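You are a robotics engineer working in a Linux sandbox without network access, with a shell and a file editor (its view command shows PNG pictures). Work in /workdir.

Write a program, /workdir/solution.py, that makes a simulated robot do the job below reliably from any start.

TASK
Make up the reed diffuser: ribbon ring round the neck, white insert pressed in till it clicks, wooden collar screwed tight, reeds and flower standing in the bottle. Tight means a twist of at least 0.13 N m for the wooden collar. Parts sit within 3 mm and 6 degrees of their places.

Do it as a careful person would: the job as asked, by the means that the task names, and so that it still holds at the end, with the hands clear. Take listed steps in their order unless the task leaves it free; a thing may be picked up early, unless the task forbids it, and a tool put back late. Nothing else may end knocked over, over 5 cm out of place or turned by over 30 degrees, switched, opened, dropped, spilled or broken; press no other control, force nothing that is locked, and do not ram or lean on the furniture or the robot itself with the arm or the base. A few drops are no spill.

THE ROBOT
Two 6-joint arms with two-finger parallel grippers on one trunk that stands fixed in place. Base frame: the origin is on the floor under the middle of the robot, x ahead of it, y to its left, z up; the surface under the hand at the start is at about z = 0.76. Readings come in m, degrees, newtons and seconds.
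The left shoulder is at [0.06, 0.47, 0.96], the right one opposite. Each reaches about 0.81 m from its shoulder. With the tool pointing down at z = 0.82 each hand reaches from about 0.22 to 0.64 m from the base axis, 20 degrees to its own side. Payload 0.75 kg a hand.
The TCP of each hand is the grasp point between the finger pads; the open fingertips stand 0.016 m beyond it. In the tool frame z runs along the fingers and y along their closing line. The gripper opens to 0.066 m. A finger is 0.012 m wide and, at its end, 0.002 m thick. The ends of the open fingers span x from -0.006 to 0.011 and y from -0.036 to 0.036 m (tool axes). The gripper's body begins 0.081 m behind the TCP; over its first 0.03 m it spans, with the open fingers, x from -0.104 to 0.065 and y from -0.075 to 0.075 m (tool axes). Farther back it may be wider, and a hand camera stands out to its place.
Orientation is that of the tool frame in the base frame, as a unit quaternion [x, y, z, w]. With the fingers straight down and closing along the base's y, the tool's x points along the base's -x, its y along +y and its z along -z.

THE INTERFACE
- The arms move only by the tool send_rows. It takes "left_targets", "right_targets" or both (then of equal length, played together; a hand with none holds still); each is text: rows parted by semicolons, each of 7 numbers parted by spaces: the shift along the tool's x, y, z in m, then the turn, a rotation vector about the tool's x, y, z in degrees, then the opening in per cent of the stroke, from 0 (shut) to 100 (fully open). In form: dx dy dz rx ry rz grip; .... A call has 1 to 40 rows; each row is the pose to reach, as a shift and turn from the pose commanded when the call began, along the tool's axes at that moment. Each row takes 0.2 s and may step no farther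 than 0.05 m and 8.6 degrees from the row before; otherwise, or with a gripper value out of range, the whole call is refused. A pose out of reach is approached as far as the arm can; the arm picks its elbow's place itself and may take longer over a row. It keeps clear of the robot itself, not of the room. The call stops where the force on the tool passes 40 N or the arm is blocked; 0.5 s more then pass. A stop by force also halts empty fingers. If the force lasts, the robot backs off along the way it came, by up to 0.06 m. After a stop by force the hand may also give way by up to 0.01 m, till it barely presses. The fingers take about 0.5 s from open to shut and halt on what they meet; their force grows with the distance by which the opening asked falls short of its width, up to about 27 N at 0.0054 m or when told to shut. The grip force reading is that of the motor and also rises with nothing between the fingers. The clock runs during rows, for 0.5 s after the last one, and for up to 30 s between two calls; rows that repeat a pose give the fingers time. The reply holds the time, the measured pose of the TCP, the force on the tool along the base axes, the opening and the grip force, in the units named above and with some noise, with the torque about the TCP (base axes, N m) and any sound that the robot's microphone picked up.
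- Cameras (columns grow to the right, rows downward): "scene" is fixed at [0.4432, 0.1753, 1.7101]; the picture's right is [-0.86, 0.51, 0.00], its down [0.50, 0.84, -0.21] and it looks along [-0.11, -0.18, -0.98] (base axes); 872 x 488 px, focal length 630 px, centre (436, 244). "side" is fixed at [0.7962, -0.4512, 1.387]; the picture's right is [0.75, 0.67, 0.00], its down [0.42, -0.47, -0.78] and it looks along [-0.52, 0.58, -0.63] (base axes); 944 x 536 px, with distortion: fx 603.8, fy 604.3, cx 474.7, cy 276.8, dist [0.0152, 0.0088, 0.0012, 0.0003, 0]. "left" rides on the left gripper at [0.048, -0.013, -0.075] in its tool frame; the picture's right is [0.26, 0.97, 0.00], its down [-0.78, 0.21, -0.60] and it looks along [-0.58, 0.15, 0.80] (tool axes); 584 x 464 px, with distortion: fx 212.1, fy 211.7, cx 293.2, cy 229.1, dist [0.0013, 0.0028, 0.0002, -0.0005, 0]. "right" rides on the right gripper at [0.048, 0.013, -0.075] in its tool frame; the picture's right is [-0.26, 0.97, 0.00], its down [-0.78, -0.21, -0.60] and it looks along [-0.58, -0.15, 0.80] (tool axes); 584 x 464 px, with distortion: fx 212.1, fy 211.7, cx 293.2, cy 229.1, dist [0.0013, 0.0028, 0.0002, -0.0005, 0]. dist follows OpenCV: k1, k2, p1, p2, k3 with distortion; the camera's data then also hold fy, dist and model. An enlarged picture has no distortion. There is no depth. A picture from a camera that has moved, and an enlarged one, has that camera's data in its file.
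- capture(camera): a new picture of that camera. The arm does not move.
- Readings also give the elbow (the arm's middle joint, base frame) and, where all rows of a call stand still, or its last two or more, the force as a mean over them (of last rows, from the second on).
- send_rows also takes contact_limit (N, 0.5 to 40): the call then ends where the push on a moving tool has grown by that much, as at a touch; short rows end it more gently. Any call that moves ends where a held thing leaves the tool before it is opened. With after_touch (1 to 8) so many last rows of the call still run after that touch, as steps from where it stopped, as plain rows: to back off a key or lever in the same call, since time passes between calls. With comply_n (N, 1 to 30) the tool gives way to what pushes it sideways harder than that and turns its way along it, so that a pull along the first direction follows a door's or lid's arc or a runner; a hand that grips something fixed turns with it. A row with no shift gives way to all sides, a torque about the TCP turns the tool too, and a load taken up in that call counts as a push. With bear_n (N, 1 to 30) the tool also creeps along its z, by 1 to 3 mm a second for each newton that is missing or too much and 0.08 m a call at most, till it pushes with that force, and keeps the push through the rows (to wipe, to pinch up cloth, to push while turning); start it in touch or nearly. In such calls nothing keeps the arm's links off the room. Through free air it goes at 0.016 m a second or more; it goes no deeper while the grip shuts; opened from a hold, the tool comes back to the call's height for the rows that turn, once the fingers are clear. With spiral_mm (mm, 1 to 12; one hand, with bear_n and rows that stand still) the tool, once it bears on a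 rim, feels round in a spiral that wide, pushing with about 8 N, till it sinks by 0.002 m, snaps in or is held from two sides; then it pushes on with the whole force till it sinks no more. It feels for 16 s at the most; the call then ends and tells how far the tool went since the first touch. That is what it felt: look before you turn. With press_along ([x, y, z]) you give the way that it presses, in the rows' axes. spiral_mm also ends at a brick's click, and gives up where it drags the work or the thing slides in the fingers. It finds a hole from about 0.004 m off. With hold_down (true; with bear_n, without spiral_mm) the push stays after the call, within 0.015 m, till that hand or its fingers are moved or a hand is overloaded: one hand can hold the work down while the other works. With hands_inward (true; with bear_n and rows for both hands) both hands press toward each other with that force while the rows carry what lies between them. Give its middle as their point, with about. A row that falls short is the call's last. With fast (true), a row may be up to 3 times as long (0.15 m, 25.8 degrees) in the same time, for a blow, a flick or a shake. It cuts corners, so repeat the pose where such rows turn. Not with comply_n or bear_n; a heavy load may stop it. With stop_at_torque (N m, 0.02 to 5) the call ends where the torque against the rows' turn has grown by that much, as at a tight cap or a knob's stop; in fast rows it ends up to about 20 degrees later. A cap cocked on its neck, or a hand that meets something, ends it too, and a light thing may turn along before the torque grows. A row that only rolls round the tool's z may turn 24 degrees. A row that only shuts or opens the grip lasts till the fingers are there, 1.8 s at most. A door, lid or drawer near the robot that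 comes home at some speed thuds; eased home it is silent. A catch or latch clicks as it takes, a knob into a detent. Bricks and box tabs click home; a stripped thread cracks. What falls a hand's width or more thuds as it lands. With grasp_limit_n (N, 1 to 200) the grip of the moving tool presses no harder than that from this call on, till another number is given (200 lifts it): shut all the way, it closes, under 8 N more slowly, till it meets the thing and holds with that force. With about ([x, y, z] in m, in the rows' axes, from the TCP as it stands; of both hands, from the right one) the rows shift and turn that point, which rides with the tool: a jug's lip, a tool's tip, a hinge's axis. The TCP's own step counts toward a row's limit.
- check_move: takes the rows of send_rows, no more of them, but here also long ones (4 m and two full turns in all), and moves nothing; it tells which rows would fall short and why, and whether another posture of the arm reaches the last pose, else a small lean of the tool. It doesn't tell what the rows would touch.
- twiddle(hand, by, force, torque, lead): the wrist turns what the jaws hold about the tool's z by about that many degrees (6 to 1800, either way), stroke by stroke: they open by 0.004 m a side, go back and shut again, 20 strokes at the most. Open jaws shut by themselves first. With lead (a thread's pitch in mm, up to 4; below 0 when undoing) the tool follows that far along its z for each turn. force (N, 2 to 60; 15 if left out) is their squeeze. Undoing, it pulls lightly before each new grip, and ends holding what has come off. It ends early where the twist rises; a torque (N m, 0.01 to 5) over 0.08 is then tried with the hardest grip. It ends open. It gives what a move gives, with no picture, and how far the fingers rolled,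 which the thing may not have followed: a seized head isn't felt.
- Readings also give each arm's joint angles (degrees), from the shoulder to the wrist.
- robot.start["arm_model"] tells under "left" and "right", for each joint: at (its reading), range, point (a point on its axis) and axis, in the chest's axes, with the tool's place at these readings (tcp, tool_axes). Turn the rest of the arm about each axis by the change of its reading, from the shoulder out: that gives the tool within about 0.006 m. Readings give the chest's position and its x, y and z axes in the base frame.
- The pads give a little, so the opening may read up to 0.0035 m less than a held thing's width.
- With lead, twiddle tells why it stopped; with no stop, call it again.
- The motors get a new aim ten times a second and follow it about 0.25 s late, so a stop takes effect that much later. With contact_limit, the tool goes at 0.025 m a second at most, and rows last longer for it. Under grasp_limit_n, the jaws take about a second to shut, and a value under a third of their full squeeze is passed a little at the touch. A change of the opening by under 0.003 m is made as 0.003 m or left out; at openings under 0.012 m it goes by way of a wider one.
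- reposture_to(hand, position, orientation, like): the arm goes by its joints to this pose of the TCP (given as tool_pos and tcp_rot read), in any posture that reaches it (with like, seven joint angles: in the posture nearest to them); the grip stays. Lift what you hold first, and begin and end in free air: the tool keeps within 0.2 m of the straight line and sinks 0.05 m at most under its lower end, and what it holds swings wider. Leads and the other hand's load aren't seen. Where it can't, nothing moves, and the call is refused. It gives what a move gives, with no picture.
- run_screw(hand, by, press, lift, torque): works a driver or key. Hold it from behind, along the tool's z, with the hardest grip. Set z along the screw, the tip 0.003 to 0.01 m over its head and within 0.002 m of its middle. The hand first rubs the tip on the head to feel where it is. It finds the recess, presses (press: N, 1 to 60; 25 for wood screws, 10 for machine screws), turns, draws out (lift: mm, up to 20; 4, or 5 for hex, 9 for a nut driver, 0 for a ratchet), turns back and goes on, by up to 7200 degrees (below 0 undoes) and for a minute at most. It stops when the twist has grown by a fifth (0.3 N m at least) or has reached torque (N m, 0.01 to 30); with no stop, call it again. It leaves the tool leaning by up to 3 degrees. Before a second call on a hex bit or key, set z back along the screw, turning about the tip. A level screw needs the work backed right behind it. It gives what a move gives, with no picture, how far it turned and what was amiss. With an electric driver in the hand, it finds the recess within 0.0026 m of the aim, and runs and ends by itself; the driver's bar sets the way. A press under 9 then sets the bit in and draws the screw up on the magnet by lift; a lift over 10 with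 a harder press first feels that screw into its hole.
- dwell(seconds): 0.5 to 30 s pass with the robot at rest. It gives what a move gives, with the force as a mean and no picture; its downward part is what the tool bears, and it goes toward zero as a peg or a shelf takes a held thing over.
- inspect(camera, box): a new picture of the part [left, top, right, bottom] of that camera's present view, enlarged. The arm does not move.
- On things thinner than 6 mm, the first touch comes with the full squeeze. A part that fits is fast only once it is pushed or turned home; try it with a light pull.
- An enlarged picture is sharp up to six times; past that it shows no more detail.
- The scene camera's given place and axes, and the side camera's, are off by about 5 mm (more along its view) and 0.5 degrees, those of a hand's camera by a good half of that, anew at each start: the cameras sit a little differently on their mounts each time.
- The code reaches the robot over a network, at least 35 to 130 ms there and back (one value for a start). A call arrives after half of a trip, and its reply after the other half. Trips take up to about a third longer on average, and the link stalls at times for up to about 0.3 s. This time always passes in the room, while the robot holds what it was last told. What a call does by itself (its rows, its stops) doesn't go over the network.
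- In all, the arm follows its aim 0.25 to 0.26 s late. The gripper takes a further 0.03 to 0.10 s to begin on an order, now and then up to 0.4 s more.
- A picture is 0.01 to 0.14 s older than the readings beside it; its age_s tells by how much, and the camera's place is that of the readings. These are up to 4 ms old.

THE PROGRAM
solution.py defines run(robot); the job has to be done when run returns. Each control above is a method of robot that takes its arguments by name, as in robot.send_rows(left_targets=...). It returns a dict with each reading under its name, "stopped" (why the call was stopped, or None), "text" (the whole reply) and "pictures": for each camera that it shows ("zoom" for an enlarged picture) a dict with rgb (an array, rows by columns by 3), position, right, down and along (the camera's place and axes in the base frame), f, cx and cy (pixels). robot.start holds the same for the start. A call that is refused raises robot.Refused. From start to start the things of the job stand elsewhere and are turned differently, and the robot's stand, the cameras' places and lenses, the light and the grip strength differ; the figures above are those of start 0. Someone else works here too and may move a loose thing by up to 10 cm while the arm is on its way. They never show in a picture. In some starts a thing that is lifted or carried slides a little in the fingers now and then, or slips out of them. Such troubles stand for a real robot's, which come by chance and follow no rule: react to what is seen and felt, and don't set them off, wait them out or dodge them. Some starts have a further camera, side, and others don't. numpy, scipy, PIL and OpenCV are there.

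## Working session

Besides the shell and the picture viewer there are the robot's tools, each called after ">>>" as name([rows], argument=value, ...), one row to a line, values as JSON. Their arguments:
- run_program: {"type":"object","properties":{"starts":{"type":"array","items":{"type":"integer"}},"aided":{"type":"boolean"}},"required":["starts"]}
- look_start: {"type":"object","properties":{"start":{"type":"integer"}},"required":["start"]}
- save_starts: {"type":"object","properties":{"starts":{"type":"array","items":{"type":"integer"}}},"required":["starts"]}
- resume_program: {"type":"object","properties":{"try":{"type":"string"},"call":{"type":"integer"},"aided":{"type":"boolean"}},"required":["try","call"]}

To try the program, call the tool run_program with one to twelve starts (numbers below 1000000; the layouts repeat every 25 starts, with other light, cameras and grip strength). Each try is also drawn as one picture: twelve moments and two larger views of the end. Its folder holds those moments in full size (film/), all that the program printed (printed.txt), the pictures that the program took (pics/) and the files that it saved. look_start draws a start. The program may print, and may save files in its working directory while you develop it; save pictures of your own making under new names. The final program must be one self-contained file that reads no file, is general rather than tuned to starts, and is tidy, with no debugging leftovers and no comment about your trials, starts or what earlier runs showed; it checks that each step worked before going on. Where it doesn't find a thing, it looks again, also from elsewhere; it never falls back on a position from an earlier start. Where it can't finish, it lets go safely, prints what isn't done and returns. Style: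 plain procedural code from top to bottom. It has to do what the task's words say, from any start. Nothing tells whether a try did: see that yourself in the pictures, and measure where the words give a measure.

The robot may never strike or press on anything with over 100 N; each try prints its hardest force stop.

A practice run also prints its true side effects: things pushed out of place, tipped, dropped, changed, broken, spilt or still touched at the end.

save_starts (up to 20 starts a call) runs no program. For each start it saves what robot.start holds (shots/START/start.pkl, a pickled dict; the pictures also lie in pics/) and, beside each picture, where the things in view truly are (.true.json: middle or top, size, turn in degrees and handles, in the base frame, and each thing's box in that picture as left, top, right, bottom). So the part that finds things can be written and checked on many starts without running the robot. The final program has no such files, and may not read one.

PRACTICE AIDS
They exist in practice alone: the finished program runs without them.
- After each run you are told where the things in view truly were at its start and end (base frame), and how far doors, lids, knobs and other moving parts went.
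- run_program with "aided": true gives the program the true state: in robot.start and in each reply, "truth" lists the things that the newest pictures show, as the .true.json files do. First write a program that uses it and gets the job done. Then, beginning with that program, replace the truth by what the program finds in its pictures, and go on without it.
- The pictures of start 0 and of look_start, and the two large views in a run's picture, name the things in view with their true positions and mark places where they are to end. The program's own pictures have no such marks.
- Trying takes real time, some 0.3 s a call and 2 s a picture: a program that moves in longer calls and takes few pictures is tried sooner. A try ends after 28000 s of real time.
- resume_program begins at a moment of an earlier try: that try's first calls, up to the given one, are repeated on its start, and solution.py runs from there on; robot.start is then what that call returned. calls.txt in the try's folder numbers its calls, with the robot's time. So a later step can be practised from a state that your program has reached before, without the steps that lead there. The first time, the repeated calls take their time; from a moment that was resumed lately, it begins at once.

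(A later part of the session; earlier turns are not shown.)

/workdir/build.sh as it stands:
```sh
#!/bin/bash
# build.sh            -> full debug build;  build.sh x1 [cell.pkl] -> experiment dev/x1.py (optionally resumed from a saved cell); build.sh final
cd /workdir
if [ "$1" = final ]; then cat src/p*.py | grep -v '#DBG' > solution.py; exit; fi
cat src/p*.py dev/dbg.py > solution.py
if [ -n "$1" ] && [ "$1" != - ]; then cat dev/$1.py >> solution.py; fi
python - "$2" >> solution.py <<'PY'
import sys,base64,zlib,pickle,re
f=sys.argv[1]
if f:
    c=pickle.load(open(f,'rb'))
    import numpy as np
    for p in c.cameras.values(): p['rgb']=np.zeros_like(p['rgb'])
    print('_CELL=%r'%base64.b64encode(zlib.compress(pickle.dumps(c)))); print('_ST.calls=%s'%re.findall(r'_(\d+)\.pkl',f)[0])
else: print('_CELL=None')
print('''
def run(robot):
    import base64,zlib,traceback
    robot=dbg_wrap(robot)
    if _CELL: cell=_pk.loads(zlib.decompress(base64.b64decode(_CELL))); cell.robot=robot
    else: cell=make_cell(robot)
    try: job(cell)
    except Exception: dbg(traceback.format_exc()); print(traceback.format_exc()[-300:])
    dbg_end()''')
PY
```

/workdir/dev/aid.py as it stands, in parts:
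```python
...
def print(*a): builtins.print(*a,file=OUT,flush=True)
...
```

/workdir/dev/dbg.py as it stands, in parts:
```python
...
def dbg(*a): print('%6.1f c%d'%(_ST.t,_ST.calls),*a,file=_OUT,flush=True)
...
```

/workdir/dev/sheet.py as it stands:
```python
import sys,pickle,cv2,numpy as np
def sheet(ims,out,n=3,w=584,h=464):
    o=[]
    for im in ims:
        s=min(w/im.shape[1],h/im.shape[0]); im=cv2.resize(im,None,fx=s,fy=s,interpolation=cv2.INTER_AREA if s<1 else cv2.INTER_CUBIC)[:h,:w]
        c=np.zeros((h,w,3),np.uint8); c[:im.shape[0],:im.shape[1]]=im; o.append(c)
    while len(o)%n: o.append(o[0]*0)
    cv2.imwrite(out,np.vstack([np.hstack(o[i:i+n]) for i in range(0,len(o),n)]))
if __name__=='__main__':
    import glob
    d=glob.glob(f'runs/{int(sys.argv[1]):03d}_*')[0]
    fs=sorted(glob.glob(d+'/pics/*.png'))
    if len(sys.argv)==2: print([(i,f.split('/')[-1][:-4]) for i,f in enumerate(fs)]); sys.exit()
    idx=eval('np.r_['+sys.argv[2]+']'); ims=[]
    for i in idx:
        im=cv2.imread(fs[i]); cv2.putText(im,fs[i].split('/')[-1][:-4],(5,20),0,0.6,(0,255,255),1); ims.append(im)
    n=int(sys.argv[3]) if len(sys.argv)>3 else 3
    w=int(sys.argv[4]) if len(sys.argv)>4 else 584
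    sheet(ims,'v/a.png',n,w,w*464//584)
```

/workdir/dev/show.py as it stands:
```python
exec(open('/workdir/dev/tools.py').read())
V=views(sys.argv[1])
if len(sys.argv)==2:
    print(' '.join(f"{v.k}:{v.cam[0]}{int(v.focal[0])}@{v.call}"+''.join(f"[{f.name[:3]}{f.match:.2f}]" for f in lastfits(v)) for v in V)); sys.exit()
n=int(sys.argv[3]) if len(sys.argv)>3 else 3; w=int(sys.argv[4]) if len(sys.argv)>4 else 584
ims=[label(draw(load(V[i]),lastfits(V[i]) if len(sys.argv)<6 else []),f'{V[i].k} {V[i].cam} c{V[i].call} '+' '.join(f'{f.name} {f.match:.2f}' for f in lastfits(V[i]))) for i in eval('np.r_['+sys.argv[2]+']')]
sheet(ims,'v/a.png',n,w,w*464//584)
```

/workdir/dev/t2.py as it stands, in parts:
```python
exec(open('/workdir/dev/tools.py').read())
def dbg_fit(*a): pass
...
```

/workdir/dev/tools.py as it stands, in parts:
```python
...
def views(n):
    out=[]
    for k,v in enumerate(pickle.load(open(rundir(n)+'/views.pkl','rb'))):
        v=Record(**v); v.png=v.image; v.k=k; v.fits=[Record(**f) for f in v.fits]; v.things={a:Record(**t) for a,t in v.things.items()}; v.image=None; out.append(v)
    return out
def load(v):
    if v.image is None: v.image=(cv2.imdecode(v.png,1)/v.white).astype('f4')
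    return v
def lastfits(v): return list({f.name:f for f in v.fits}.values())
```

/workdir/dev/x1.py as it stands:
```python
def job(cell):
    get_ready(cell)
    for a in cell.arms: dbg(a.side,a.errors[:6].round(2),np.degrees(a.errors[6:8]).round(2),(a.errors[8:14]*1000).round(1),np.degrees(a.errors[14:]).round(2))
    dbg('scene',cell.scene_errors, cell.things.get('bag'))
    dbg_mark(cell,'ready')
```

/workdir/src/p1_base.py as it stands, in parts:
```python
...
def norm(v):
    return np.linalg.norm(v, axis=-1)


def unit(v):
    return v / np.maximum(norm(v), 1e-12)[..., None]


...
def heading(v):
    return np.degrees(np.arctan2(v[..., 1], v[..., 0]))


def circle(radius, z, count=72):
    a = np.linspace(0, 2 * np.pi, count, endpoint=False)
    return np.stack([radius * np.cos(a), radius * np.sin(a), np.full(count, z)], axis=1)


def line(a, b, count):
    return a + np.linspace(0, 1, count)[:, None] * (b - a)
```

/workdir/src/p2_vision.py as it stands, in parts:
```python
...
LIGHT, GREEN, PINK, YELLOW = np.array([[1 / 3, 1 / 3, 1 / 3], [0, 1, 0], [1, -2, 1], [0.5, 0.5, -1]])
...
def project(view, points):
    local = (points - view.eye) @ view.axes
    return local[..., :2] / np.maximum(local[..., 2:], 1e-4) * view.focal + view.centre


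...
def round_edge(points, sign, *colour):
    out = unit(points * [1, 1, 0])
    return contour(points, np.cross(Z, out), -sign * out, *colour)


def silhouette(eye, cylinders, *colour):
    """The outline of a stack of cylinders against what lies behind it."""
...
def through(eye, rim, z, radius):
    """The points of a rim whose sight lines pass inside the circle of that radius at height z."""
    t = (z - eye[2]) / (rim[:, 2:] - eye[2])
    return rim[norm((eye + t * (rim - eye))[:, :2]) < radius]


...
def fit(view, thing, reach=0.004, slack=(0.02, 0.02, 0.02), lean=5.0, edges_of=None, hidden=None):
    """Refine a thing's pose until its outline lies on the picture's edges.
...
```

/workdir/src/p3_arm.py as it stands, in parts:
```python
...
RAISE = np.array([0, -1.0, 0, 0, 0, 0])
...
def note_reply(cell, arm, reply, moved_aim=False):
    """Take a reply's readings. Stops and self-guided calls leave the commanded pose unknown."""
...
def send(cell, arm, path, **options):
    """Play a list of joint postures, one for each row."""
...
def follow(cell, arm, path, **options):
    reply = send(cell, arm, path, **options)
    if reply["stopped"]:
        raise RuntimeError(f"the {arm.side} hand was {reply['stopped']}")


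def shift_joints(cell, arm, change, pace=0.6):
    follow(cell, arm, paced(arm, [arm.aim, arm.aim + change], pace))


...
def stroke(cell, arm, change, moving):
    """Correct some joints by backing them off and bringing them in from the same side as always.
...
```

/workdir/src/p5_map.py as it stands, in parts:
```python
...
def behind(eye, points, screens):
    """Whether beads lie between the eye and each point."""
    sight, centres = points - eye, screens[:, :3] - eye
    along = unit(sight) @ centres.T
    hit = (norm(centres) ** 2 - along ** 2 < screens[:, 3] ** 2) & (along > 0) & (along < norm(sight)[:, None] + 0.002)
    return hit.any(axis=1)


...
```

```bash
cd /workdir && cat runs/019_start0/out.txt | cut -c1-220; python dev/show.py 19
```

```text
   0.0 c87 plan left [29.1188 43.8608 76.7634  3.4309 60.0731 -1.2755] 1.9942159460213496 [ 0. -0. -1.]
   0.0 c87    TRUE insert [0.497  0.21   0.7595] yaw -7.0 tilt 0
 133.7 c88       J l aim [-10.18 -28.64 108.16   6.8   81.47 -10.47] lag [-0.1   0.44  0.36  0.25  0.17 -0.2 ] p [ 330.3  498.4 1115.2] F [2.9 0.8 3.3] T [0.03 0.14 0.01] o 0.0479
 133.7 c88    travel right 0 2 [ -8. -29. 108.   3.  80.  -9.] [0.052 0.221]
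 137.9 c89       J r aim [ -7.99 -28.72 108.14   3.21  79.77  -8.99] lag [ 0.25  0.87  0.16  0.09 -0.36 -0.06] p [ 333.3 -497.2 1115.3] F [ 5.7 -0.5  4.3] T [ 0.07 -0.18 -0.03] o 0.0601
 137.9 c89    travel left 0 2 [29. 37. 77.  3. 60. -1.] [0.221 0.055]
 141.1 c90       J l aim [29.12 37.25 76.76  3.43 60.07 -1.28] lag [-0.15  0.14  1.01  0.1   0.22 -0.13] p [508.7 204.6 834.4] F [-9.   5.   1.3] T [ 0.14  0.15 -0.05] o 0.0479
 141.1 c91    line_up [ 3.9 -4.5 -0. ] [-0.2 -0.6 -0.1]
 143.2 c92       J l aim [29.39 37.25 75.56  3.28 60.05 -1.03] lag [-0.    0.35  0.33 -0.02 -0.3  -0.08] p [517.4 195.9 842.5] F [0.8 0.4 1.5] T [-0.11 -0.11  0.01] o 0.0479
 143.2 c92    line_up [-3.6  3.8 -0. ] [0.3 0.7 0.2]
 144.9 c93       J l aim [29.16 37.25 76.37  3.45 60.41 -1.16] lag [ 0.07  0.38  0.26 -0.24 -0.22 -0.07] p [513.4 200.1 838.2] F [ 1.2 -0.6  1.8] T [-0.04 -0.24  0.  ] o 0.0479
 144.9 c93    line_up [-0.1 -0.  -0. ] [-0.2  0.1  0.2]
 146.1 c94       J l aim [29.16 39.56 76.37  3.45 60.41 -1.16] lag [ 0.08  0.26  0.38 -0.21 -0.17  0.12] p [508.2 202.9 817.5] F [-1.4  1.5  2.2] T [ 0.04 -0.01  0.  ] o 0.0479
 146.9 c95       J l aim [29.16 40.   76.37  3.45 60.41 -1.16] lag [ 0.05  0.41  0.38 -0.11  0.05  0.04] p [506.2 204.  812.1] F [-5.9  3.5  1.4] T [-0.05 -0.09  0.02] o 0.0479
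 146.9 c96    line_up [ 1.4 -0.9 -0. ] [-0.2 -0.3  0.1]
 148.3 c97       J l aim [29.16 40.   76.37  3.45 59.97 -1.16] lag [ 0.08  0.39  0.43 -0.1  -0.02 -0.06] p [507.3 203.  812.1] F [-5.3  2.8  1.2] T [-0.1  -0.17  0.01] o 0.0479
 148.3 c97    line_up [ 0.4  0.3 -0. ] [-0.   0.1  0.1]
 149.5 c98       J l aim [29.16 42.78 76.37  3.45 59.97 -1.16] lag [ 0.02  0.18  0.49 -0.05 -0.28 -0.22] p [501.8 206.5 788.7] F [ 1.1 -0.1  2.8] T [0.1  0.15 0.02] o 0.0479
 150.3 c99       J l aim [29.16 43.23 76.37  3.45 59.97 -1.16] lag [-0.    0.4   0.43 -0.04  0.05 -0.25] p [499.5 208.1 782.9] F [-4.5  2.3  1.9] T [-0.01  0.01 -0.01] o 0.0479
 151.1 c100       J l aim [29.16 43.4  76.37  3.45 59.97 -1.16] lag [ 0.01  0.28  0.45 -0.07 -0.12 -0.23] p [499.8 207.9 782.4] F [-1.3  0.5  2.1] T [ 0.11  0.17 -0.02] o 0.0479
 151.9 c101       J l aim [29.16 43.56 76.37  3.45 59.97 -1.16] lag [ 0.03  0.32  0.47 -0.   -0.13 -0.26] p [498.9 208.  780.5] F [-3.3  2.   1.9] T [ 0.02 -0.02  0.02] o 0.0479
 151.9 c101    at grasp [-0.3346 -0.1797 -0.53  ] [0.4993 0.2082 0.772 ]
 153.4 c102       J l aim [29.16 43.56 76.37  3.45 59.97 -1.16] lag [ 0.03  0.4   0.56 -0.07 -0.05 -0.1 ] p [498.1 208.7 779.4] F [-4.2  2.5  3.4] T [0.01 0.   0.03] o 0.0248
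 153.4 c102    opening 0.0248
 155.0 c103       J l aim [29.16 36.4  76.37  3.45 59.97 -1.16] lag [ 0.08  2.17  0.38 -0.1   0.07 -0.04] p [511.1 200.7 828.9] F [ 6.1 -3.1 -4.8] T [-0.03 -0.21 -0.01] o 0.0248
 155.0 c103 MARK held
 155.0 c104    load 0.793939393939394 [ 0.9487 -0.9529 -1.8986] [-6.1367  3.5616]
 155.0 c104    TRUE insert [0.51   0.201  0.8095] yaw -7.0 tilt 5
 155.0 c104 [0.5148 0.1982 0.8079]
 155.0 c104    travel left 0 2 [44. 37. 54.  3. 85. -1.] [0.055 0.047]
 157.1 c105       J l aim [44.06 37.29 54.24  3.43 85.17 -1.43] lag [-0.11  1.09  0.99  0.07 -0.25 -0.08] p [439.8  83.3 939.2] F [-5.1  5.5 -3.2] T [-0.09 -0.16 -0.02] o 0.0248
 157.1 c107    bottle 0.5555555555555556 [-0.0895  0.3069 -0.1662] [-0.179   0.1233]
 157.1 c108    load 0.7771084337349398 [ 0.1483  0.2012 -0.4714] [-2.5262  1.5805]
 157.1 c108    line_up [ 1.4 -2.8 -0. ] [-1.4 -0.5 -0.1]
 159.6 c109       J l aim [43.87 37.29 55.34  4.12 83.32 -1.8 ] lag [ 0.15  1.03  0.05 -0.37 -0.07  0.16] p [442.3  78.4 939.2] F [ 1.5 -2.4 -0.1] T [-0.1  -0.2  -0.01] o 0.0248
 159.6 c109    line_up [-0.9  2.6 -0. ] [-0.1  0.4  0.1]
 160.8 c110       J l aim [43.87 37.29 55.34  3.81 83.97 -1.8 ] lag [ 0.16  1.05  0.07 -0.39 -0.02  0.22] p [441.3  80.9 938.7] F [ 3.3 -3.6  1. ] T [-0.1  -0.19  0.01] o 0.0248
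 160.8 c110    line_up [ 0.2 -0.2 -0. ] [-0.8  0.2  0.1]
 161.8 c111       J l aim [43.87 38.11 55.34  3.81 83.97 -1.8 ] lag [ 0.11  0.31  0.47 -0.04 -0.27  0.11] p [440.3  81.  935.9] F [ 1.3 -2.6  3. ] T [0.22 0.07 0.  ] o 0.0248
 162.6 c112       J l aim [43.87 38.63 55.34  3.81 83.97 -1.8 ] lag [ 0.13  0.33  0.53 -0.08  0.01  0.28] p [439.2  81.9 930.4] F [-5.4  4.5  0.1] T [-0.04  0.02  0.02] o 0.0248
 163.4 c113       J l aim [43.87 39.02 55.34  3.81 83.97 -1.8 ] lag [ 0.14  0.33  0.49 -0.17  0.05  0.29] p [439.2  82.1 926.8] F [-3.6  3.8  0.8] T [-0.02  0.06  0.  ] o 0.0248
 163.4 c114    bottle 0.632183908045977 [-0.1783  0.2355 -0.6134] [-0.254   0.0894]
 163.4 c115    load 0.8424242424242424 [ 0.2815  0.1472 -0.0534] [-2.8491  0.2291]
 163.4 c115    line_up [ 1.6 -1.4 -0. ] [-1.8  0.8  0.1]
 165.6 c116       J l aim [43.09 39.02 55.62  5.69 83.16 -2.78] lag [ 0.06  0.42  0.53 -0.16 -0.41 -0.16] p [442.6  81.1 924.5] F [ 1.  -1.5  1.5] T [-0.07 -0.2  -0.02] o 0.0248
 165.6 c116    line_up [-1.6  0.7 -0. ] [0.2 0.3 0.3]
 166.9 c117       J l aim [43.09 39.02 55.62  5.85 83.57 -2.78] lag [ 0.09  0.43  0.57 -0.23 -0.29 -0.11] p [440.7  82.1 924.2] F [-3.8  2.6  0.1] T [-0.05 -0.16 -0.01] o 0.0248
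 166.9 c117    line_up [ 0.4 -0.4 -0. ] [-0.1 -0.1  0.3]
 167.9 c118       J l aim [43.09 40.14 55.62  5.85 83.57 -2.78] lag [ 0.06  0.54  0.4  -0.1   0.31 -0.08] p [438.9  83.5 913.4] F [-7.8  7.5 -1.5] T [-0.06 -0.12 -0.02] o 0.0248
 168.7 c119       J l aim [43.09 40.56 55.62  5.85 83.57 -2.78] lag [ 0.01  0.1   0.53 -0.04 -0.3  -0.27] p [440.2  82.5 913. ] F [ 1.5 -0.5  1.8] T [ 0.18  0.11 -0.04] o 0.0248
 169.5 c120       J l aim [43.09 40.96 55.62  5.85 83.57 -2.78] lag [ 0.06  0.29  0.58 -0.13 -0.18 -0.1 ] p [439.3  83.3 907.1] F [-3.8  3.6  1.3] T [-0.05  0.09 -0.04] o 0.0248
 169.5 c121    bottle 0.6708860759493671 [ 0.019   0.4414 -0.0929] [0.1745 0.2817]
 169.5 c122    load 0.9578313253012049 [-0.1413 -0.1246  0.115 ] [-1.4018  2.1922]
 169.5 c122    line_up [ 0.8 -0.5 -0. ] [1.7 0.9 0.2]
 171.7 c123       J l aim [43.3  40.96 51.66  5.27 87.15 -2.19] lag [-0.09  0.62 -0.07 -0.04 -0.05 -0.47] p [443.8  80.6 928. ] F [ 2.1 -2.   1.5] T [-0.1  -0.16  0.  ] o 0.0248
 171.7 c123    line_up [-1.8  0.8 -0. ] [0.2 0.  0.2]
 172.9 c124       J l aim [43.3  40.96 51.66  5.45 87.62 -2.19] lag [-0.03  0.61  0.4  -0.23 -0.37 -0.06] p [441.8  81.8 925.7] F [0.  0.  0.9] T [-0.1  -0.19  0.01] o 0.0248
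 172.9 c124    line_up [ 0.2 -0.5 -0. ] [-0.1 -0.2 -0.1]
 174.1 c125       J l aim [43.3  40.96 51.66  5.52 87.5  -2.19] lag [-0.08  0.68  0.63 -0.22 -0.7  -0.15] p [442.4  81.5 923.8] F [ 2.8 -3.9  1.8] T [-0.09 -0.24  0.02] o 0.0248
 174.1 c125    line_up [-0.6 -0.  -0. ] [ 0.2 -0.  -0.1]
 175.3 c126       J l aim [43.3  40.96 51.66  5.63 87.61 -2.19] lag [-0.07  0.64  0.77 -0.2  -0.22 -0.11] p [440.1  82.9 923.5] F [-7.4  7.6 -0.9] T [-0.05 -0.16  0.  ] o 0.0248
 175.3 c126    line_up [ 1.8 -1.5 -0. ] [-0.2 -0.6 -0.1]
 176.5 c127       J l aim [43.3  40.96 51.66  5.63 87.   -2.19] lag [-0.05  0.7   0.82 -0.16 -0.61  0.09] p [442.3  80.4 922.6] F [ 5.6 -5.3  1.6] T [-0.11 -0.1   0.  ] o 0.0248
 176.5 c127    line_up [-0.6  1.3 -0. ] [ 0.5  0.1 -0.4]
 177.7 c128       J l aim [43.3  40.96 51.66  5.5  87.34 -2.19] lag [-0.06  0.64  0.84 -0.11 -0.13 -0.11] p [440.4  82.7 923.1] F [-7.7  7.4 -1.9] T [-0.1  -0.18  0.  ] o 0.0248
 177.7 c128    line_up [ 1.5 -1.3 -0. ] [-0.1 -0.4 -0.1]
 178.9 c129       J l aim [43.3  40.96 51.66  5.5  86.84 -2.19] lag [-0.02  0.66  0.64 -0.06 -0.34 -0.11] p [442.4  80.1 924. ] F [-4.4  5.  -0.4] T [-0.17 -0.15  0.02] o 0.0248
 178.9 c129    line_up [-0.6  1.5 -0. ] [ 0.5  0.1 -0.1]
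 180.1 c130       J l aim [43.3  40.96 51.66  5.32 87.23 -2.19] lag [-0.06  0.64  0.73 -0.13 -0.46 -0.12] p [442.3  81.8 923.6] F [-1.6  0.7 -0.4] T [-0.09 -0.16 -0.02] o 0.0248
 180.1 c130    line_up [-0.6 -0.3 -0. ] [ 0.1  0.1 -0.1]
 181.3 c131       J l aim [43.3  40.96 51.66  5.49 87.23 -2.19] lag [-0.05  0.68  0.67 -0.24  0.03  0.02] p [441.   82.7 923.6] F [-2.7  4.  -0.2] T [-0.01 -0.14 -0.01] o 0.0248
 181.3 c131    line_up [ 0.9 -1.3 -0. ] [-0.2 -0.3 -0.2]
 182.5 c132       J l aim [43.3  40.96 51.66  5.49 86.84 -2.19] lag [-0.06  0.71  0.72 -0.05 -0.47 -0.17] p [442.7  80.3 923. ] F [-1.9  1.4 -0.2] T [-0.1  -0.16  0.  ] o 0.0248
 182.5 c132    line_up [-1.   1.4 -0. ] [ 0.6  0.2 -0.1]
 183.7 c133       J l aim [43.3  40.96 51.66  5.49 87.28 -2.19] lag [-0.05  0.68  0.72 -0.08 -0.25 -0.22] p [441.1  81.8 923.4] F [-5.3  6.1 -1.4] T [-0.14 -0.13  0.01] o 0.0248
 183.7 c133    line_up [ 0.8 -0.3 -0. ] [ 0.1 -0.3 -0. ]
 185.0 c134       J l aim [43.3  40.96 51.66  5.4  87.08 -2.19] lag [-0.01  0.72  0.44 -0.28  0.06 -0.15] p [442.   81.8 924.4] F [-9.2  8.8 -2.3] T [-0.03 -0.17 -0.01] o 0.0248
 185.0 c134    line_up [-0.1 -0.4 -0. ] [-0.1 -0.1 -0. ]
 185.0 c134    TRUE insert [0.44   0.082  0.9045] yaw -22.0 tilt 2
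 185.0 c134    TRUE bottle [0.439 0.083 0.76 ] yaw -46.0 tilt 0
 185.0 c134 [0.4432 0.0796 0.9024] [0.4408 0.0812 0.8779]
 185.0 c134 MARK over
 186.2 c135       J l aim [43.3  43.32 51.66  5.4  87.08 -2.19] lag [ 0.01  0.27  0.5  -0.13 -0.25 -0.03] p [441.   81.7 906. ] F [-3.2  2.2  2.1] T [0.01 0.04 0.  ] o 0.0248
 187.0 c136       J l aim [43.3  43.74 51.66  5.4  87.08 -2.19] lag [-0.04  0.48  0.66 -0.03 -0.1  -0.11] p [439.8  83.  899.2] F [-9.6  9.1 -1.7] T [-0.1  -0.13  0.03] o 0.0248
 187.8 c137       J l aim [43.3  43.97 51.66  5.4  87.08 -2.19] lag [-0.06  0.37  0.53  0.01  0.01 -0.13] p [439.8  83.  898.7] F [-6.9  6.4  0.6] T [0.06 0.04 0.  ] o 0.0248
 188.6 c138       J l aim [43.3  44.17 51.66  5.4  87.08 -2.19] lag [-0.04  0.32  0.49 -0.1  -0.05 -0.12] p [440.1  83.  897.5] F [-7.6  9.6  1.6] T [-0.14 -0.12  0.01] o 0.0248
 188.6 c138 True
 188.6 c138 [0.4405 0.0815 0.8754] [0.4408 0.0812 0.8779]
 188.6 c139    bottle 0.7166666666666667 [0.1876 0.0427 0.6138] [0.1584 0.1516]
 188.6 c140    load 0.8780487804878049 [-0.2305 -0.1619  0.1098] [2.3437 1.8559]
 188.6 c140    TRUE insert [0.438  0.084  0.8775] yaw -22.0 tilt 4
 188.6 c140    TRUE bottle [0.439 0.083 0.76 ] yaw -46.0 tilt 0
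 188.6 c140 [0.4404 0.0816 0.8754] [0.4408 0.0812 0.8779]
 190.0 c141       J l aim [43.3  44.17 51.66  5.4  87.08 -2.19] lag [-0.04  0.46  0.66 -0.01 -0.14 -0.14] p [439.6  83.2 895.4] F [-7.5  7.  -0.3] T [-0.1   0.04  0.01] o 0.0396
 191.4 c142       J l aim [43.3  39.42 51.66  5.4  87.08 -2.19] lag [-0.    2.11  0.65 -0.06 -0.1  -0.05] p [441.3  81.3 924.7] F [ 7.7 -7.  -2. ] T [ 0.06  0.04 -0.03] o 0.0396
 191.4 c143    TRUE insert [0.44   0.083  0.8745] yaw -23.0 tilt 19
 191.4 c143    TRUE bottle [0.439 0.083 0.76 ] yaw -46.0 tilt 0
 191.4 c143 MARK in
0:l765@91[ins0.90] 1:l657@96[ins0.92] 2:l1051@104[ins0.79] 3:l616@106[bot0.61] 4:l782@107[bot0.56] 5:l1086@108[ins0.78] 6:l714@114[bot0.63] 7:l1086@115[ins0.84] 8:l615@121[bot0.67] 9:l1086@122[ins0.96] 10:l572@139[bot0.72] 11:l1099@140[ins0.88] 12:l1023@143
```

```bash
cd /workdir && python dev/show.py 19 "2,4,5,6,7,8,9,10,11,12" 4 470
```

```text
(no output)
```

View /workdir/v/a.png

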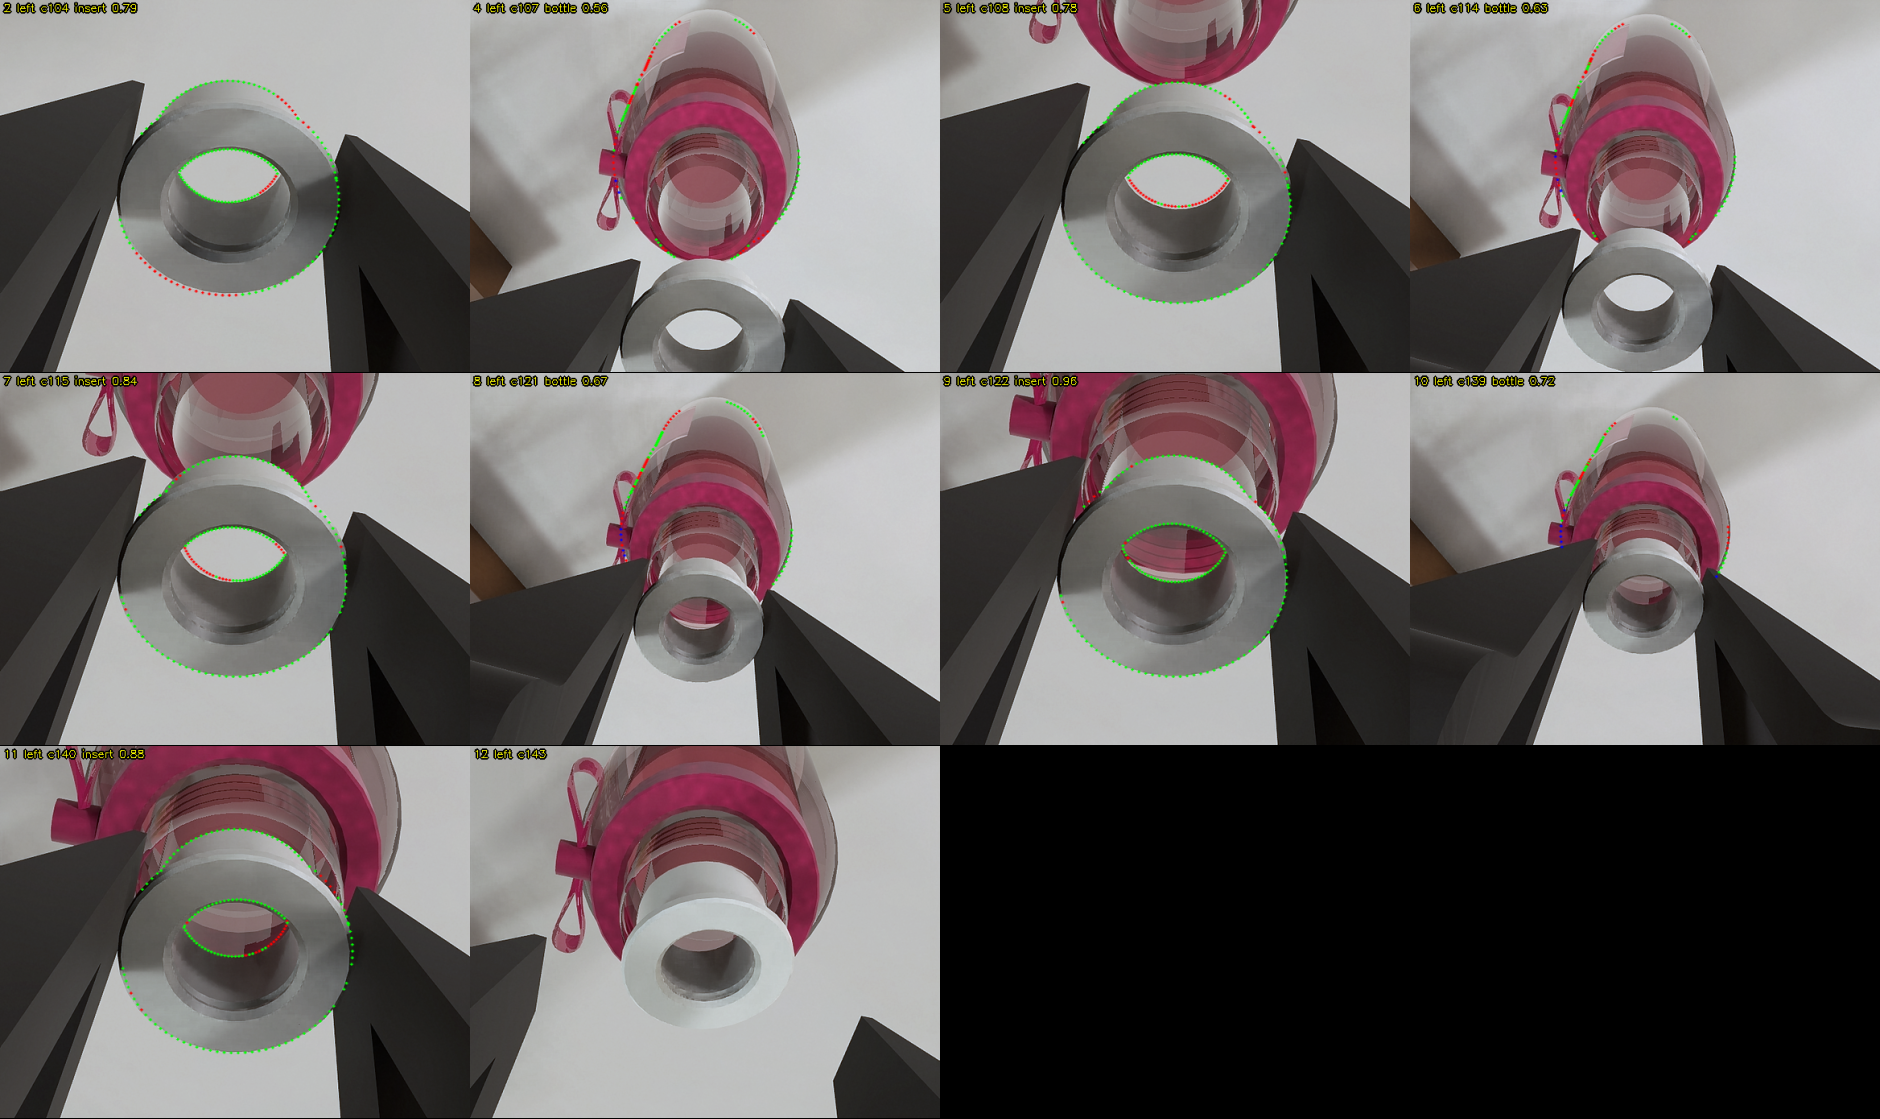

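```bash
cd /workdir && cat > dev/x4.py <<'E'
def job(cell):
    _ST.joints=True; arm=cell.arms[0]; R=cell.robot
    for k in range(6): note_reply(cell,arm,R.dwell(seconds=0.5))
    dbg('rows')
    for k in range(5): send(cell,arm,[arm.aim])
    dbg('up, dwell')
    shift_joints(cell,arm,3*RAISE)
    for k in range(3): note_reply(cell,arm,R.dwell(seconds=0.5))
    for k in range(3): note_reply(cell,arm,R.dwell(seconds=3))
    dbg('down, captures')
    shift_joints(cell,arm,-2*RAISE)
    for k in range(8):
        p=R.inspect(camera='left',box=[200,200,300,280])['pictures']['zoom']; dbg(np.array(p['position'])*1000,p.get('age_s'))
    for k in range(3): note_reply(cell,arm,R.dwell(seconds=0.5))
E
./build.sh x4 runs/019_start0/cell_over_134.pkl
```

```text
(no output)
```

>>> resume_program(try="019_start0", call=134, aided=true)

```text
start 0: the program ran to its end; ended at 216 s after 30 calls; force stops 0; side effects: rd insert is still touched; picture: runs/020_start0/film.png
truly, at the start (base frame, m): diffuser bottle middle [0.439, 0.083, 0.819], turned -46.0 degrees; ribbon ring middle [0.516, -0.139, 0.764], turned -17.0 degrees; reed middle [0.389, -0.047, 0.859], turned -90.0 degrees; reed middle [0.389, -0.123, 0.859], turned -90.0 degrees; reed middle [0.441, -0.047, 0.859], turned -90.0 degrees; wood flower middle [0.302, -0.114, 0.765], turned 39.0 degrees; neck insert middle [0.497, 0.21, 0.766], turned -7.0 degrees; wooden collar middle [0.338, 0.009, 0.772], turned 29.0 degrees; reed block middle [0.415, -0.085, 0.777], turned -90.0 degrees; 25 dollar hang tag middle [0.338, 0.287, 0.76], turned 177.0 degrees; 35 dollar hang tag middle [0.395, 0.287, 0.76], turned 180.0 degrees; 50 dollar hang tag middle [0.452, 0.287, 0.76], turned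 -177.0 degrees; fern gift bow middle [0.703, 0.191, 0.986], turned -88.0 degrees; fern gift bag front handle middle [0.721, 0.195, 1.003], turned -88.0 degrees; fern gift bag back handle middle [0.767, 0.2, 1.009], turned -90.0 degrees; bottle cap middle [0.744, 0.234, 0.914], turned -83.0 degrees
truly, at the end (base frame, m): diffuser bottle middle [0.439, 0.083, 0.819], turned -46.0 degrees; ribbon ring middle [0.438, 0.08, 0.856], turned -41.0 degrees; reed middle [0.389, -0.047, 0.859], turned -90.0 degrees; reed middle [0.389, -0.123, 0.859], turned -90.0 degrees; reed middle [0.441, -0.047, 0.859], turned -90.0 degrees; wood flower middle [0.302, -0.114, 0.765], turned 39.0 degrees; neck insert middle [0.44, 0.081, 0.922], turned -22.0 degrees; wooden collar middle [0.338, 0.009, 0.772], turned 29.0 degrees; reed block middle [0.415, -0.085, 0.777], turned -90.0 degrees; 50 dollar hang tag middle [0.452, 0.287, 0.76], turned -177.0 degrees; 35 dollar hang tag middle [0.395, 0.287, 0.76], turned 180.0 degrees; 25 dollar hang tag middle [0.338, 0.287, 0.76], turned 177.0 degrees; fern gift bow middle [0.703, 0.191, 0.986], turned -88.0 degrees; packed bath pouf middle [0.696, 0.217, 0.815], turned -86.0 degrees; clear cap middle [0.75, 0.159, 0.934], turned -85.0 degrees; fern gift bag front handle middle [0.721, 0.195, 1.003], turned -88.0 degrees
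```

```bash
cd /workdir && cat runs/020_start0/out.txt | sed 's/aim \[[^]]*\]//' | cut -c1-220
```

```text
 186.1 c135       J l  lag [-0.04  0.69  0.51 -0.17 -0.03 -0.08] p [442.   81.7 924.3] F [-5.8  4.6 -0.9] T [ 0.03 -0.06 -0.03] o 0.0248
 187.2 c136       J l  lag [-0.04  0.69  0.51 -0.17 -0.03 -0.08] p [442.   81.7 924.3] F [-5.6  5.4 -0.3] T [ 0.   -0.1  -0.01] o 0.0248
 188.2 c137       J l  lag [-0.04  0.71  0.47 -0.17 -0.01 -0.07] p [442.   81.6 924.3] F [-5.3  4.  -0.6] T [-0.01 -0.09  0.  ] o 0.0248
 189.3 c138       J l  lag [-0.04  0.73  0.45 -0.17 -0.01 -0.08] p [442.1  81.6 924.2] F [-4.9  4.4 -0.1] T [ 0.01 -0.07 -0.01] o 0.0248
 190.4 c139       J l  lag [-0.04  0.75  0.41 -0.17  0.   -0.07] p [442.1  81.5 924.2] F [-4.   4.5  0.1] T [ 0.02 -0.09 -0.01] o 0.0248
 191.5 c140       J l  lag [-0.03  0.75  0.44 -0.17 -0.02 -0.07] p [442.1  81.5 924.1] F [-3.7  3.8  1. ] T [ 0.   -0.02  0.01] o 0.0248
 191.5 c140 rows
 192.3 c141       J l  lag [-0.03  0.75  0.44 -0.17 -0.02 -0.07] p [442.1  81.5 924.1] F [-4.   2.8 -0.1] T [-0.01 -0.05  0.02] o 0.0248
 193.1 c142       J l  lag [-0.02  0.77  0.4  -0.17 -0.   -0.07] p [442.1  81.4 924.1] F [-3.4  3.9  0.8] T [-0.01 -0.09  0.  ] o 0.0248
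 193.8 c143       J l  lag [-0.02  0.78  0.42 -0.17 -0.02 -0.07] p [442.1  81.4 924. ] F [-2.5  3.1 -0.2] T [-0.01 -0.06  0.  ] o 0.0248
 194.6 c144       J l  lag [-0.03  0.78  0.41 -0.17 -0.02 -0.06] p [442.1  81.4 924. ] F [-3.6  3.5  0.6] T [ 0.03 -0.05 -0.04] o 0.0248
 195.4 c145       J l  lag [-0.03  0.78  0.41 -0.17 -0.02 -0.06] p [442.1  81.4 924. ] F [-3.2  3.7  0.2] T [ 0.02 -0.08 -0.02] o 0.0248
 195.4 c145 up, dwell
 196.6 c146       J l  lag [-0.03  2.2   0.68 -0.05 -0.35 -0.13] p [442.5  80.5 937.6] F [ 7.1 -7.  -1.4] T [-0.16 -0.15 -0.01] o 0.0248
 197.7 c147       J l  lag [-0.02  2.18  0.65 -0.06 -0.29 -0.12] p [442.4  80.5 938. ] F [ 6.7 -7.  -2.5] T [-0.15 -0.14  0.  ] o 0.0248
 198.8 c148       J l  lag [-0.03  2.24  0.45 -0.05 -0.15 -0.12] p [442.7  80.4 938.5] F [ 6.9 -6.6 -2.9] T [-0.12 -0.13  0.02] o 0.0248
 199.9 c149       J l  lag [-0.02  2.25  0.36 -0.05 -0.08 -0.11] p [442.6  80.3 938.8] F [ 7.2 -6.  -1.4] T [-0.14 -0.11  0.05] o 0.0248
 203.4 c150       J l  lag [ 0.    2.11  0.39 -0.09 -0.07 -0.07] p [442.5  80.3 940. ] F [ 6.  -5.9 -0.8] T [-0.14 -0.09  0.01] o 0.0248
 207.0 c151       J l  lag [ 0.02  2.15  0.16 -0.09  0.13 -0.05] p [442.5  80.1 940.9] F [ 5.9 -4.8 -1.6] T [-0.06 -0.06  0.  ] o 0.0248
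 210.6 c152       J l  lag [ 0.02  1.86  0.48 -0.03 -0.07 -0.05] p [442.   80.2 941.9] F [ 4.5 -3.5 -1.6] T [-0.09 -0.04  0.  ] o 0.0248
 210.6 c152 down, captures
 211.7 c153       J l  lag [ 0.04  0.47  0.64 -0.06  0.04 -0.21] p [441.2  81.1 935.2] F [-7.8  7.6 -0.8] T [-0.12 -0.08  0.02] o 0.0248
 211.7 c154 [ 402.4  116.4 1012. ] 0.051
 211.7 c155 [ 402.4  116.4 1012. ] 0.048
 211.7 c156 [ 402.4  116.4 1012. ] 0.028
 211.7 c157 [ 402.4  116.4 1012. ] 0.028
 211.7 c158 [ 402.4  116.4 1012. ] 0.051
 211.7 c159 [ 402.4  116.4 1012. ] 0.041
 211.7 c160 [ 402.4  116.4 1012. ] 0.021
 211.7 c161 [ 402.5  116.4 1012. ] 0.045
 213.5 c162       J l  lag [ 0.04  0.47  0.66 -0.06  0.03 -0.21] p [441.2  81.1 935.1] F [-4.5  4.4  0.2] T [-0.03  0.02  0.04] o 0.0248
 214.6 c163       J l  lag [ 0.04  0.49  0.64 -0.07  0.02 -0.22] p [441.2  81.  935. ] F [-4.4  4.3 -0.5] T [ 0.    0.02 -0.01] o 0.0248
 215.7 c164       J l  lag [ 0.04  0.51  0.62 -0.07  0.02 -0.21] p [441.2  80.9 934.9] F [-3.1  4.5  0.4] T [ 0.   -0.03  0.01] o 0.0248
```

```bash
cd /workdir
cat > dev/x4.py <<'E'
def job(cell):
    arm=cell.arms[0]; R=cell.robot
    def dev():
        p=arm.read_place-arm.shoulder; return np.array([norm(p)*1000,np.radians(heading(p))*544,p[2]*1000])
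    for rows,step,n in ((1,0.3,8),(5,0.3,8),(15,0.3,8),(30,0.3,8),(10,0.1,12),(40,0.8,4)):
        shift_joints(cell,arm,(n*step+1.9)*RAISE)
        shift_joints(cell,arm,-1.9*RAISE)
        stroke(cell,arm,np.zeros(6),np.array([0,0,0,1,1,0]))
        D=[dev()]
        for k in range(n):
            follow(cell,arm,line(arm.aim,arm.aim-step*RAISE,rows+1)[1:]); D.append(dev())
        D=np.array(D)
        dbg(rows,step,'start',D[0].round(1)); dbg('  rad',(D[1:,0]-D[0,0]).round(1)); dbg('  tan',(D[1:,1]-D[0,1]).round(1)); dbg('  dz ',np.diff(D[:,2]).round(1))
E
./build.sh x4 runs/019_start0/cell_over_134.pkl
```

```text
(no output)
```

>>> resume_program(try="019_start0", call=134)

```text
start 0: the program ran to its end; ended at 373 s after 66 calls; force stops 0; side effects: rd insert is still touched; picture: runs/021_start0/film.png
truly, at the start (base frame, m): diffuser bottle middle [0.439, 0.083, 0.819], turned -46.0 degrees; ribbon ring middle [0.516, -0.139, 0.764], turned -17.0 degrees; reed middle [0.389, -0.047, 0.859], turned -90.0 degrees; reed middle [0.389, -0.123, 0.859], turned -90.0 degrees; reed middle [0.441, -0.047, 0.859], turned -90.0 degrees; wood flower middle [0.302, -0.114, 0.765], turned 39.0 degrees; neck insert middle [0.497, 0.21, 0.766], turned -7.0 degrees; wooden collar middle [0.338, 0.009, 0.772], turned 29.0 degrees; reed block middle [0.415, -0.085, 0.777], turned -90.0 degrees; 25 dollar hang tag middle [0.338, 0.287, 0.76], turned 177.0 degrees; 35 dollar hang tag middle [0.395, 0.287, 0.76], turned 180.0 degrees; 50 dollar hang tag middle [0.452, 0.287, 0.76], turned -177.0 degrees; fern gift bow middle [0.703, 0.191, 0.986], turned -88.0 degrees; fern gift bag front handle middle [0.721, 0.195, 1.003], turned -88.0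 degrees; fern gift bag back handle middle [0.767, 0.2, 1.009], turned -90.0 degrees; bottle cap middle [0.744, 0.234, 0.914], turned -83.0 degrees
truly, at the end (base frame, m): diffuser bottle middle [0.439, 0.083, 0.819], turned -46.0 degrees; ribbon ring middle [0.438, 0.08, 0.856], turned -41.0 degrees; reed middle [0.389, -0.047, 0.859], turned -90.0 degrees; reed middle [0.389, -0.123, 0.859], turned -90.0 degrees; reed middle [0.441, -0.047, 0.859], turned -90.0 degrees; wood flower middle [0.302, -0.114, 0.765], turned 39.0 degrees; neck insert middle [0.44, 0.083, 0.917], turned -23.0 degrees; wooden collar middle [0.338, 0.009, 0.772], turned 29.0 degrees; reed block middle [0.415, -0.085, 0.777], turned -90.0 degrees; 50 dollar hang tag middle [0.452, 0.287, 0.76], turned -177.0 degrees; 35 dollar hang tag middle [0.395, 0.287, 0.76], turned 180.0 degrees; 25 dollar hang tag middle [0.338, 0.287, 0.76], turned 177.0 degrees; fern gift bow middle [0.703, 0.191, 0.986], turned -88.0 degrees; packed bath pouf middle [0.696, 0.217, 0.815], turned -86.0 degrees; clear cap middle [0.75, 0.159, 0.934], turned -85.0 degrees; fern gift bag front handle middle [0.721, 0.195, 1.003], turned -88.0 degrees
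```

```bash
cd /workdir && cat runs/021_start0/out.txt | cut -c1-220
```

```text
 194.9 c145 1 0.3 start [ 541.  -429.2  -10.3]
 194.9 c145   rad [ 0.8  1.2 -0.2  0.5  0.6  0.6 -0.8 -0.2]
 194.9 c145   tan [ 0.2 -0.5 -0.3 -0.4 -0.1  0.   0.1  0.2]
 194.9 c145   dz  [-0.8 -1.1 -6.5 -0.8 -2.8 -1.3 -6.4 -0.4]
 211.4 c156 5 0.3 start [ 541.5 -429.3   -9.1]
 211.4 c156   rad [ 0.2 -1.  -0.1 -0.5 -0.7 -1.  -0.8  0.1]
 211.4 c156   tan [-0.1 -0.1 -0.1  0.1 -0.7 -0.5 -0.3 -0.3]
 211.4 c156   dz  [-1.  -5.7 -0.5 -2.9 -4.3 -3.1 -3.1 -0.7]
 243.8 c167 15 0.3 start [ 541.4 -428.5   -8.6]
 243.8 c167   rad [-0.1 -0.1 -1.3 -0.4 -0.3 -0.4 -1.4 -0.6]
 243.8 c167   tan [-0.4 -1.  -1.  -1.1 -0.9 -0.6 -1.  -0.9]
 243.8 c167   dz  [-1.1 -5.8 -2.8 -0.9 -2.4 -3.8 -4.  -1.3]
 300.2 c178 30 0.3 start [ 542.2 -428.6   -8.8]
 300.2 c178   rad [-2.5 -1.7 -1.8 -1.6 -2.2 -2.  -2.4 -1.4]
 300.2 c178   tan [-0.6 -0.2 -0.3 -0.9 -0.6 -0.4 -0.4 -0.2]
 300.2 c178   dz  [-3.7 -1.1 -3.5 -2.5 -3.8 -3.3 -1.9 -2. ]
 334.7 c193 10 0.1 start [ 541.  -428.2  -21.8]
 334.7 c193   rad [-0.2 -1.6 -1.2 -0.9 -0.8 -0.7 -1.8 -1.5 -1.4 -0.5 -1.  -1. ]
 334.7 c193   tan [-0.2 -0.8 -0.7 -0.7 -0.8 -0.9 -0.5 -0.4 -0.4 -0.6 -0.3 -0.3]
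 334.7 c193   dz  [-0.4 -0.3 -1.2 -0.2 -0.4 -1.4 -2.2 -0.4 -0.1 -0.2 -1.7 -0.4]
 372.7 c200 40 0.8 start [ 540.  -427.5   -2.1]
 372.7 c200   rad [-0.4 -0.9 -1.2 -0.2]
 372.7 c200   tan [-1.3 -1.3 -1.5 -0.9]
 372.7 c200   dz  [-6.3 -7.2 -9.  -4.2]
```

```bash
cd /workdir && cat > /tmp/a.py <<'E'
exec(open('/workdir/dev/tools.py').read())
V=views(19)
def edges(d,eye):
    rf,rp,hp,rh,zh,rb=d
    st=[(rp,0,hp),(rf,hp,0.013)]; col=(GREEN,0.04,0.25,True)
    up,lo=circle(rh,zh,96),circle(rb,0,96)
    return np.vstack([silhouette(eye,st,*col),round_edge(np.vstack([through(eye,up,0,rb),through(eye,lo,zh,rh)]),-1,*col)])
d=np.array([0.013,0.0103,0.011,0.007,0.012,0.007])
for it in range(4):
  A={}
  for k in (2,5,7,9,11):
    v=load(V[k]); f0=lastfits(v)[0]
    hid=lambda p: behind(v.eye,p,v.screens)
    eo=lambda n,e: edges(d,e)
    f=fit(v,f0,reach=0.001,edges_of=eo,hidden=hid,lean=8); f=fit(v,f,reach=0.0005,edges_of=eo,hidden=hid,lean=8)
    px,q,good,us,ed=f.debug
    P=f.place+ed[:,:3]@f.axes.T; sc=v.focal[0]/norm(P-v.eye)
    nrm=unit(project(v,P+1e-4*ed[:,6:9]@f.axes.T)-px)
    off=-np.sum((q-px)*nrm,1)/sc*1000; r=norm(ed[:,:2]); z=ed[:,2]
    def m(sel,key):
        sel=sel&us&(np.abs(off)<0.4)
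        if sel.sum()>3: A.setdefault(key,[]).append(np.median(off[sel]))
        return key+' %5.2f/%.2f(%2d)'%(np.median(off[sel]),np.std(off[sel]),sel.sum()) if sel.sum()>3 else ' '*14
    tp,ta=v.tool
    s=(k,'%.2f'%f.match,((f.place-tp)@ta*1000).round(2),((f.axes[:,2]@ta)[:2]*57.3).round(1),m((r>.012)&(z>.0129),'ftop'),m((r>.012)&(z<.0115),'fbot'),m((r>.009)&(r<.012)&(z==0),'pbot'),m((r>.009)&(r<.012)&(z>0),'pside'),m((r<.009)&(z>0.005),'hup'),m((r<.009)&(z<0.005),'hlo'))
    if it in(0,3): print(*s)
  M={k:np.mean(a)/1000 for k,a in A.items()}
  d[1]+=M['pbot']; d[3]-=M['hup']; d[5]-=M['hlo']; print(d*1000)
# on the table
for k in (0,1):
    v=load(V[k]); f=lastfits(v)[0]; print('table',f.place,norm(f.place-v.eye))
E
python /tmp/a.py; cat > /tmp/b.py <<'E'
exec(open('/workdir/dev/tools.py').read())
V=views(19); ims=[]
for k in (9,12):
    v=load(V[k]); ims.append(cv2.resize(np.clip((v.image[...,::-1]-0.1)*230,0,255).astype('u1')[40:440,110:480],None,fx=2.5,fy=2.5,interpolation=cv2.INTER_CUBIC))
cv2.imwrite('v/a.png',np.hstack(ims))
E
python /tmp/b.py
```

```text
2 0.80 [-2.46 -0.38 21.73] [ 1.7 -0.1] ftop -0.01/0.10(50) fbot -0.06/0.08(16) pbot  0.06/0.09(32)                hup -0.01/0.06(29) hlo -0.03/0.08(37)
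5 0.77 [-2.39 -0.12 22.22] [ 0.5 -0.8] ftop -0.00/0.07(50) fbot -0.01/0.11(16) pbot  0.01/0.04(34)                hup -0.00/0.06(29) hlo -0.05/0.10(36)
7 0.81 [-2.4  -0.07 22.23] [ 0.4 -1.1] ftop -0.00/0.06(50) fbot -0.02/0.11(16) pbot  0.01/0.04(33)                hup -0.01/0.06(29) hlo -0.05/0.14(36)
9 0.95 [-2.48 -0.03 22.07] [ 2.5 -1.8] ftop -0.00/0.08(51) fbot  0.00/0.15(16) pbot  0.02/0.05(30)                hup  0.04/0.09(30) hlo -0.04/0.12(38)
11 0.88 [-2.45 -0.31 22.06] [2.5 1. ] ftop -0.03/0.08(49) fbot  0.01/0.10(15) pbot  0.01/0.05(31)                hup  0.02/0.08(30) hlo -0.01/0.13(38)
[13.     10.3189 11.      6.993  12.      7.0333]
[13.     10.3544 11.      6.983  12.      7.0579]
[13.     10.3906 11.      6.9784 12.      7.0816]
2 0.90 [-2.68  0.08 22.45] [ 1.2 -1.6] ftop -0.02/0.06(50) fbot -0.05/0.08(16) pbot  0.04/0.07(33)                hup  0.01/0.08(30) hlo -0.03/0.11(37)
5 0.88 [-2.66  0.07 22.42] [ 1.2 -1.6] ftop -0.01/0.06(50) fbot -0.02/0.11(16) pbot  0.05/0.08(33)                hup  0.01/0.07(30) hlo -0.03/0.11(37)
7 0.90 [-2.64  0.08 22.4 ] [ 1.1 -1.7] ftop -0.01/0.07(50) fbot -0.04/0.11(16) pbot  0.03/0.07(33)                hup -0.00/0.07(30) hlo -0.03/0.11(37)
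9 0.96 [-2.68 -0.09 22.34] [ 2.7 -1.1] ftop  0.00/0.09(51) fbot -0.08/0.14(16) pbot  0.00/0.04(30)                hup -0.01/0.10(30) hlo  0.00/0.08(38)
11 0.93 [-2.63 -0.14 22.4 ] [2.5 0.6] ftop -0.00/0.09(49) fbot  0.02/0.10(16) pbot  0.00/0.03(32)                hup -0.00/0.08(30) hlo -0.01/0.13(37)
[13.     10.4161 11.      6.9778 12.      7.102 ]
table [0.4985 0.2085 0.7613] 0.15163722791651035
table [0.499  0.2082 0.7607] 0.13297826885847436
```

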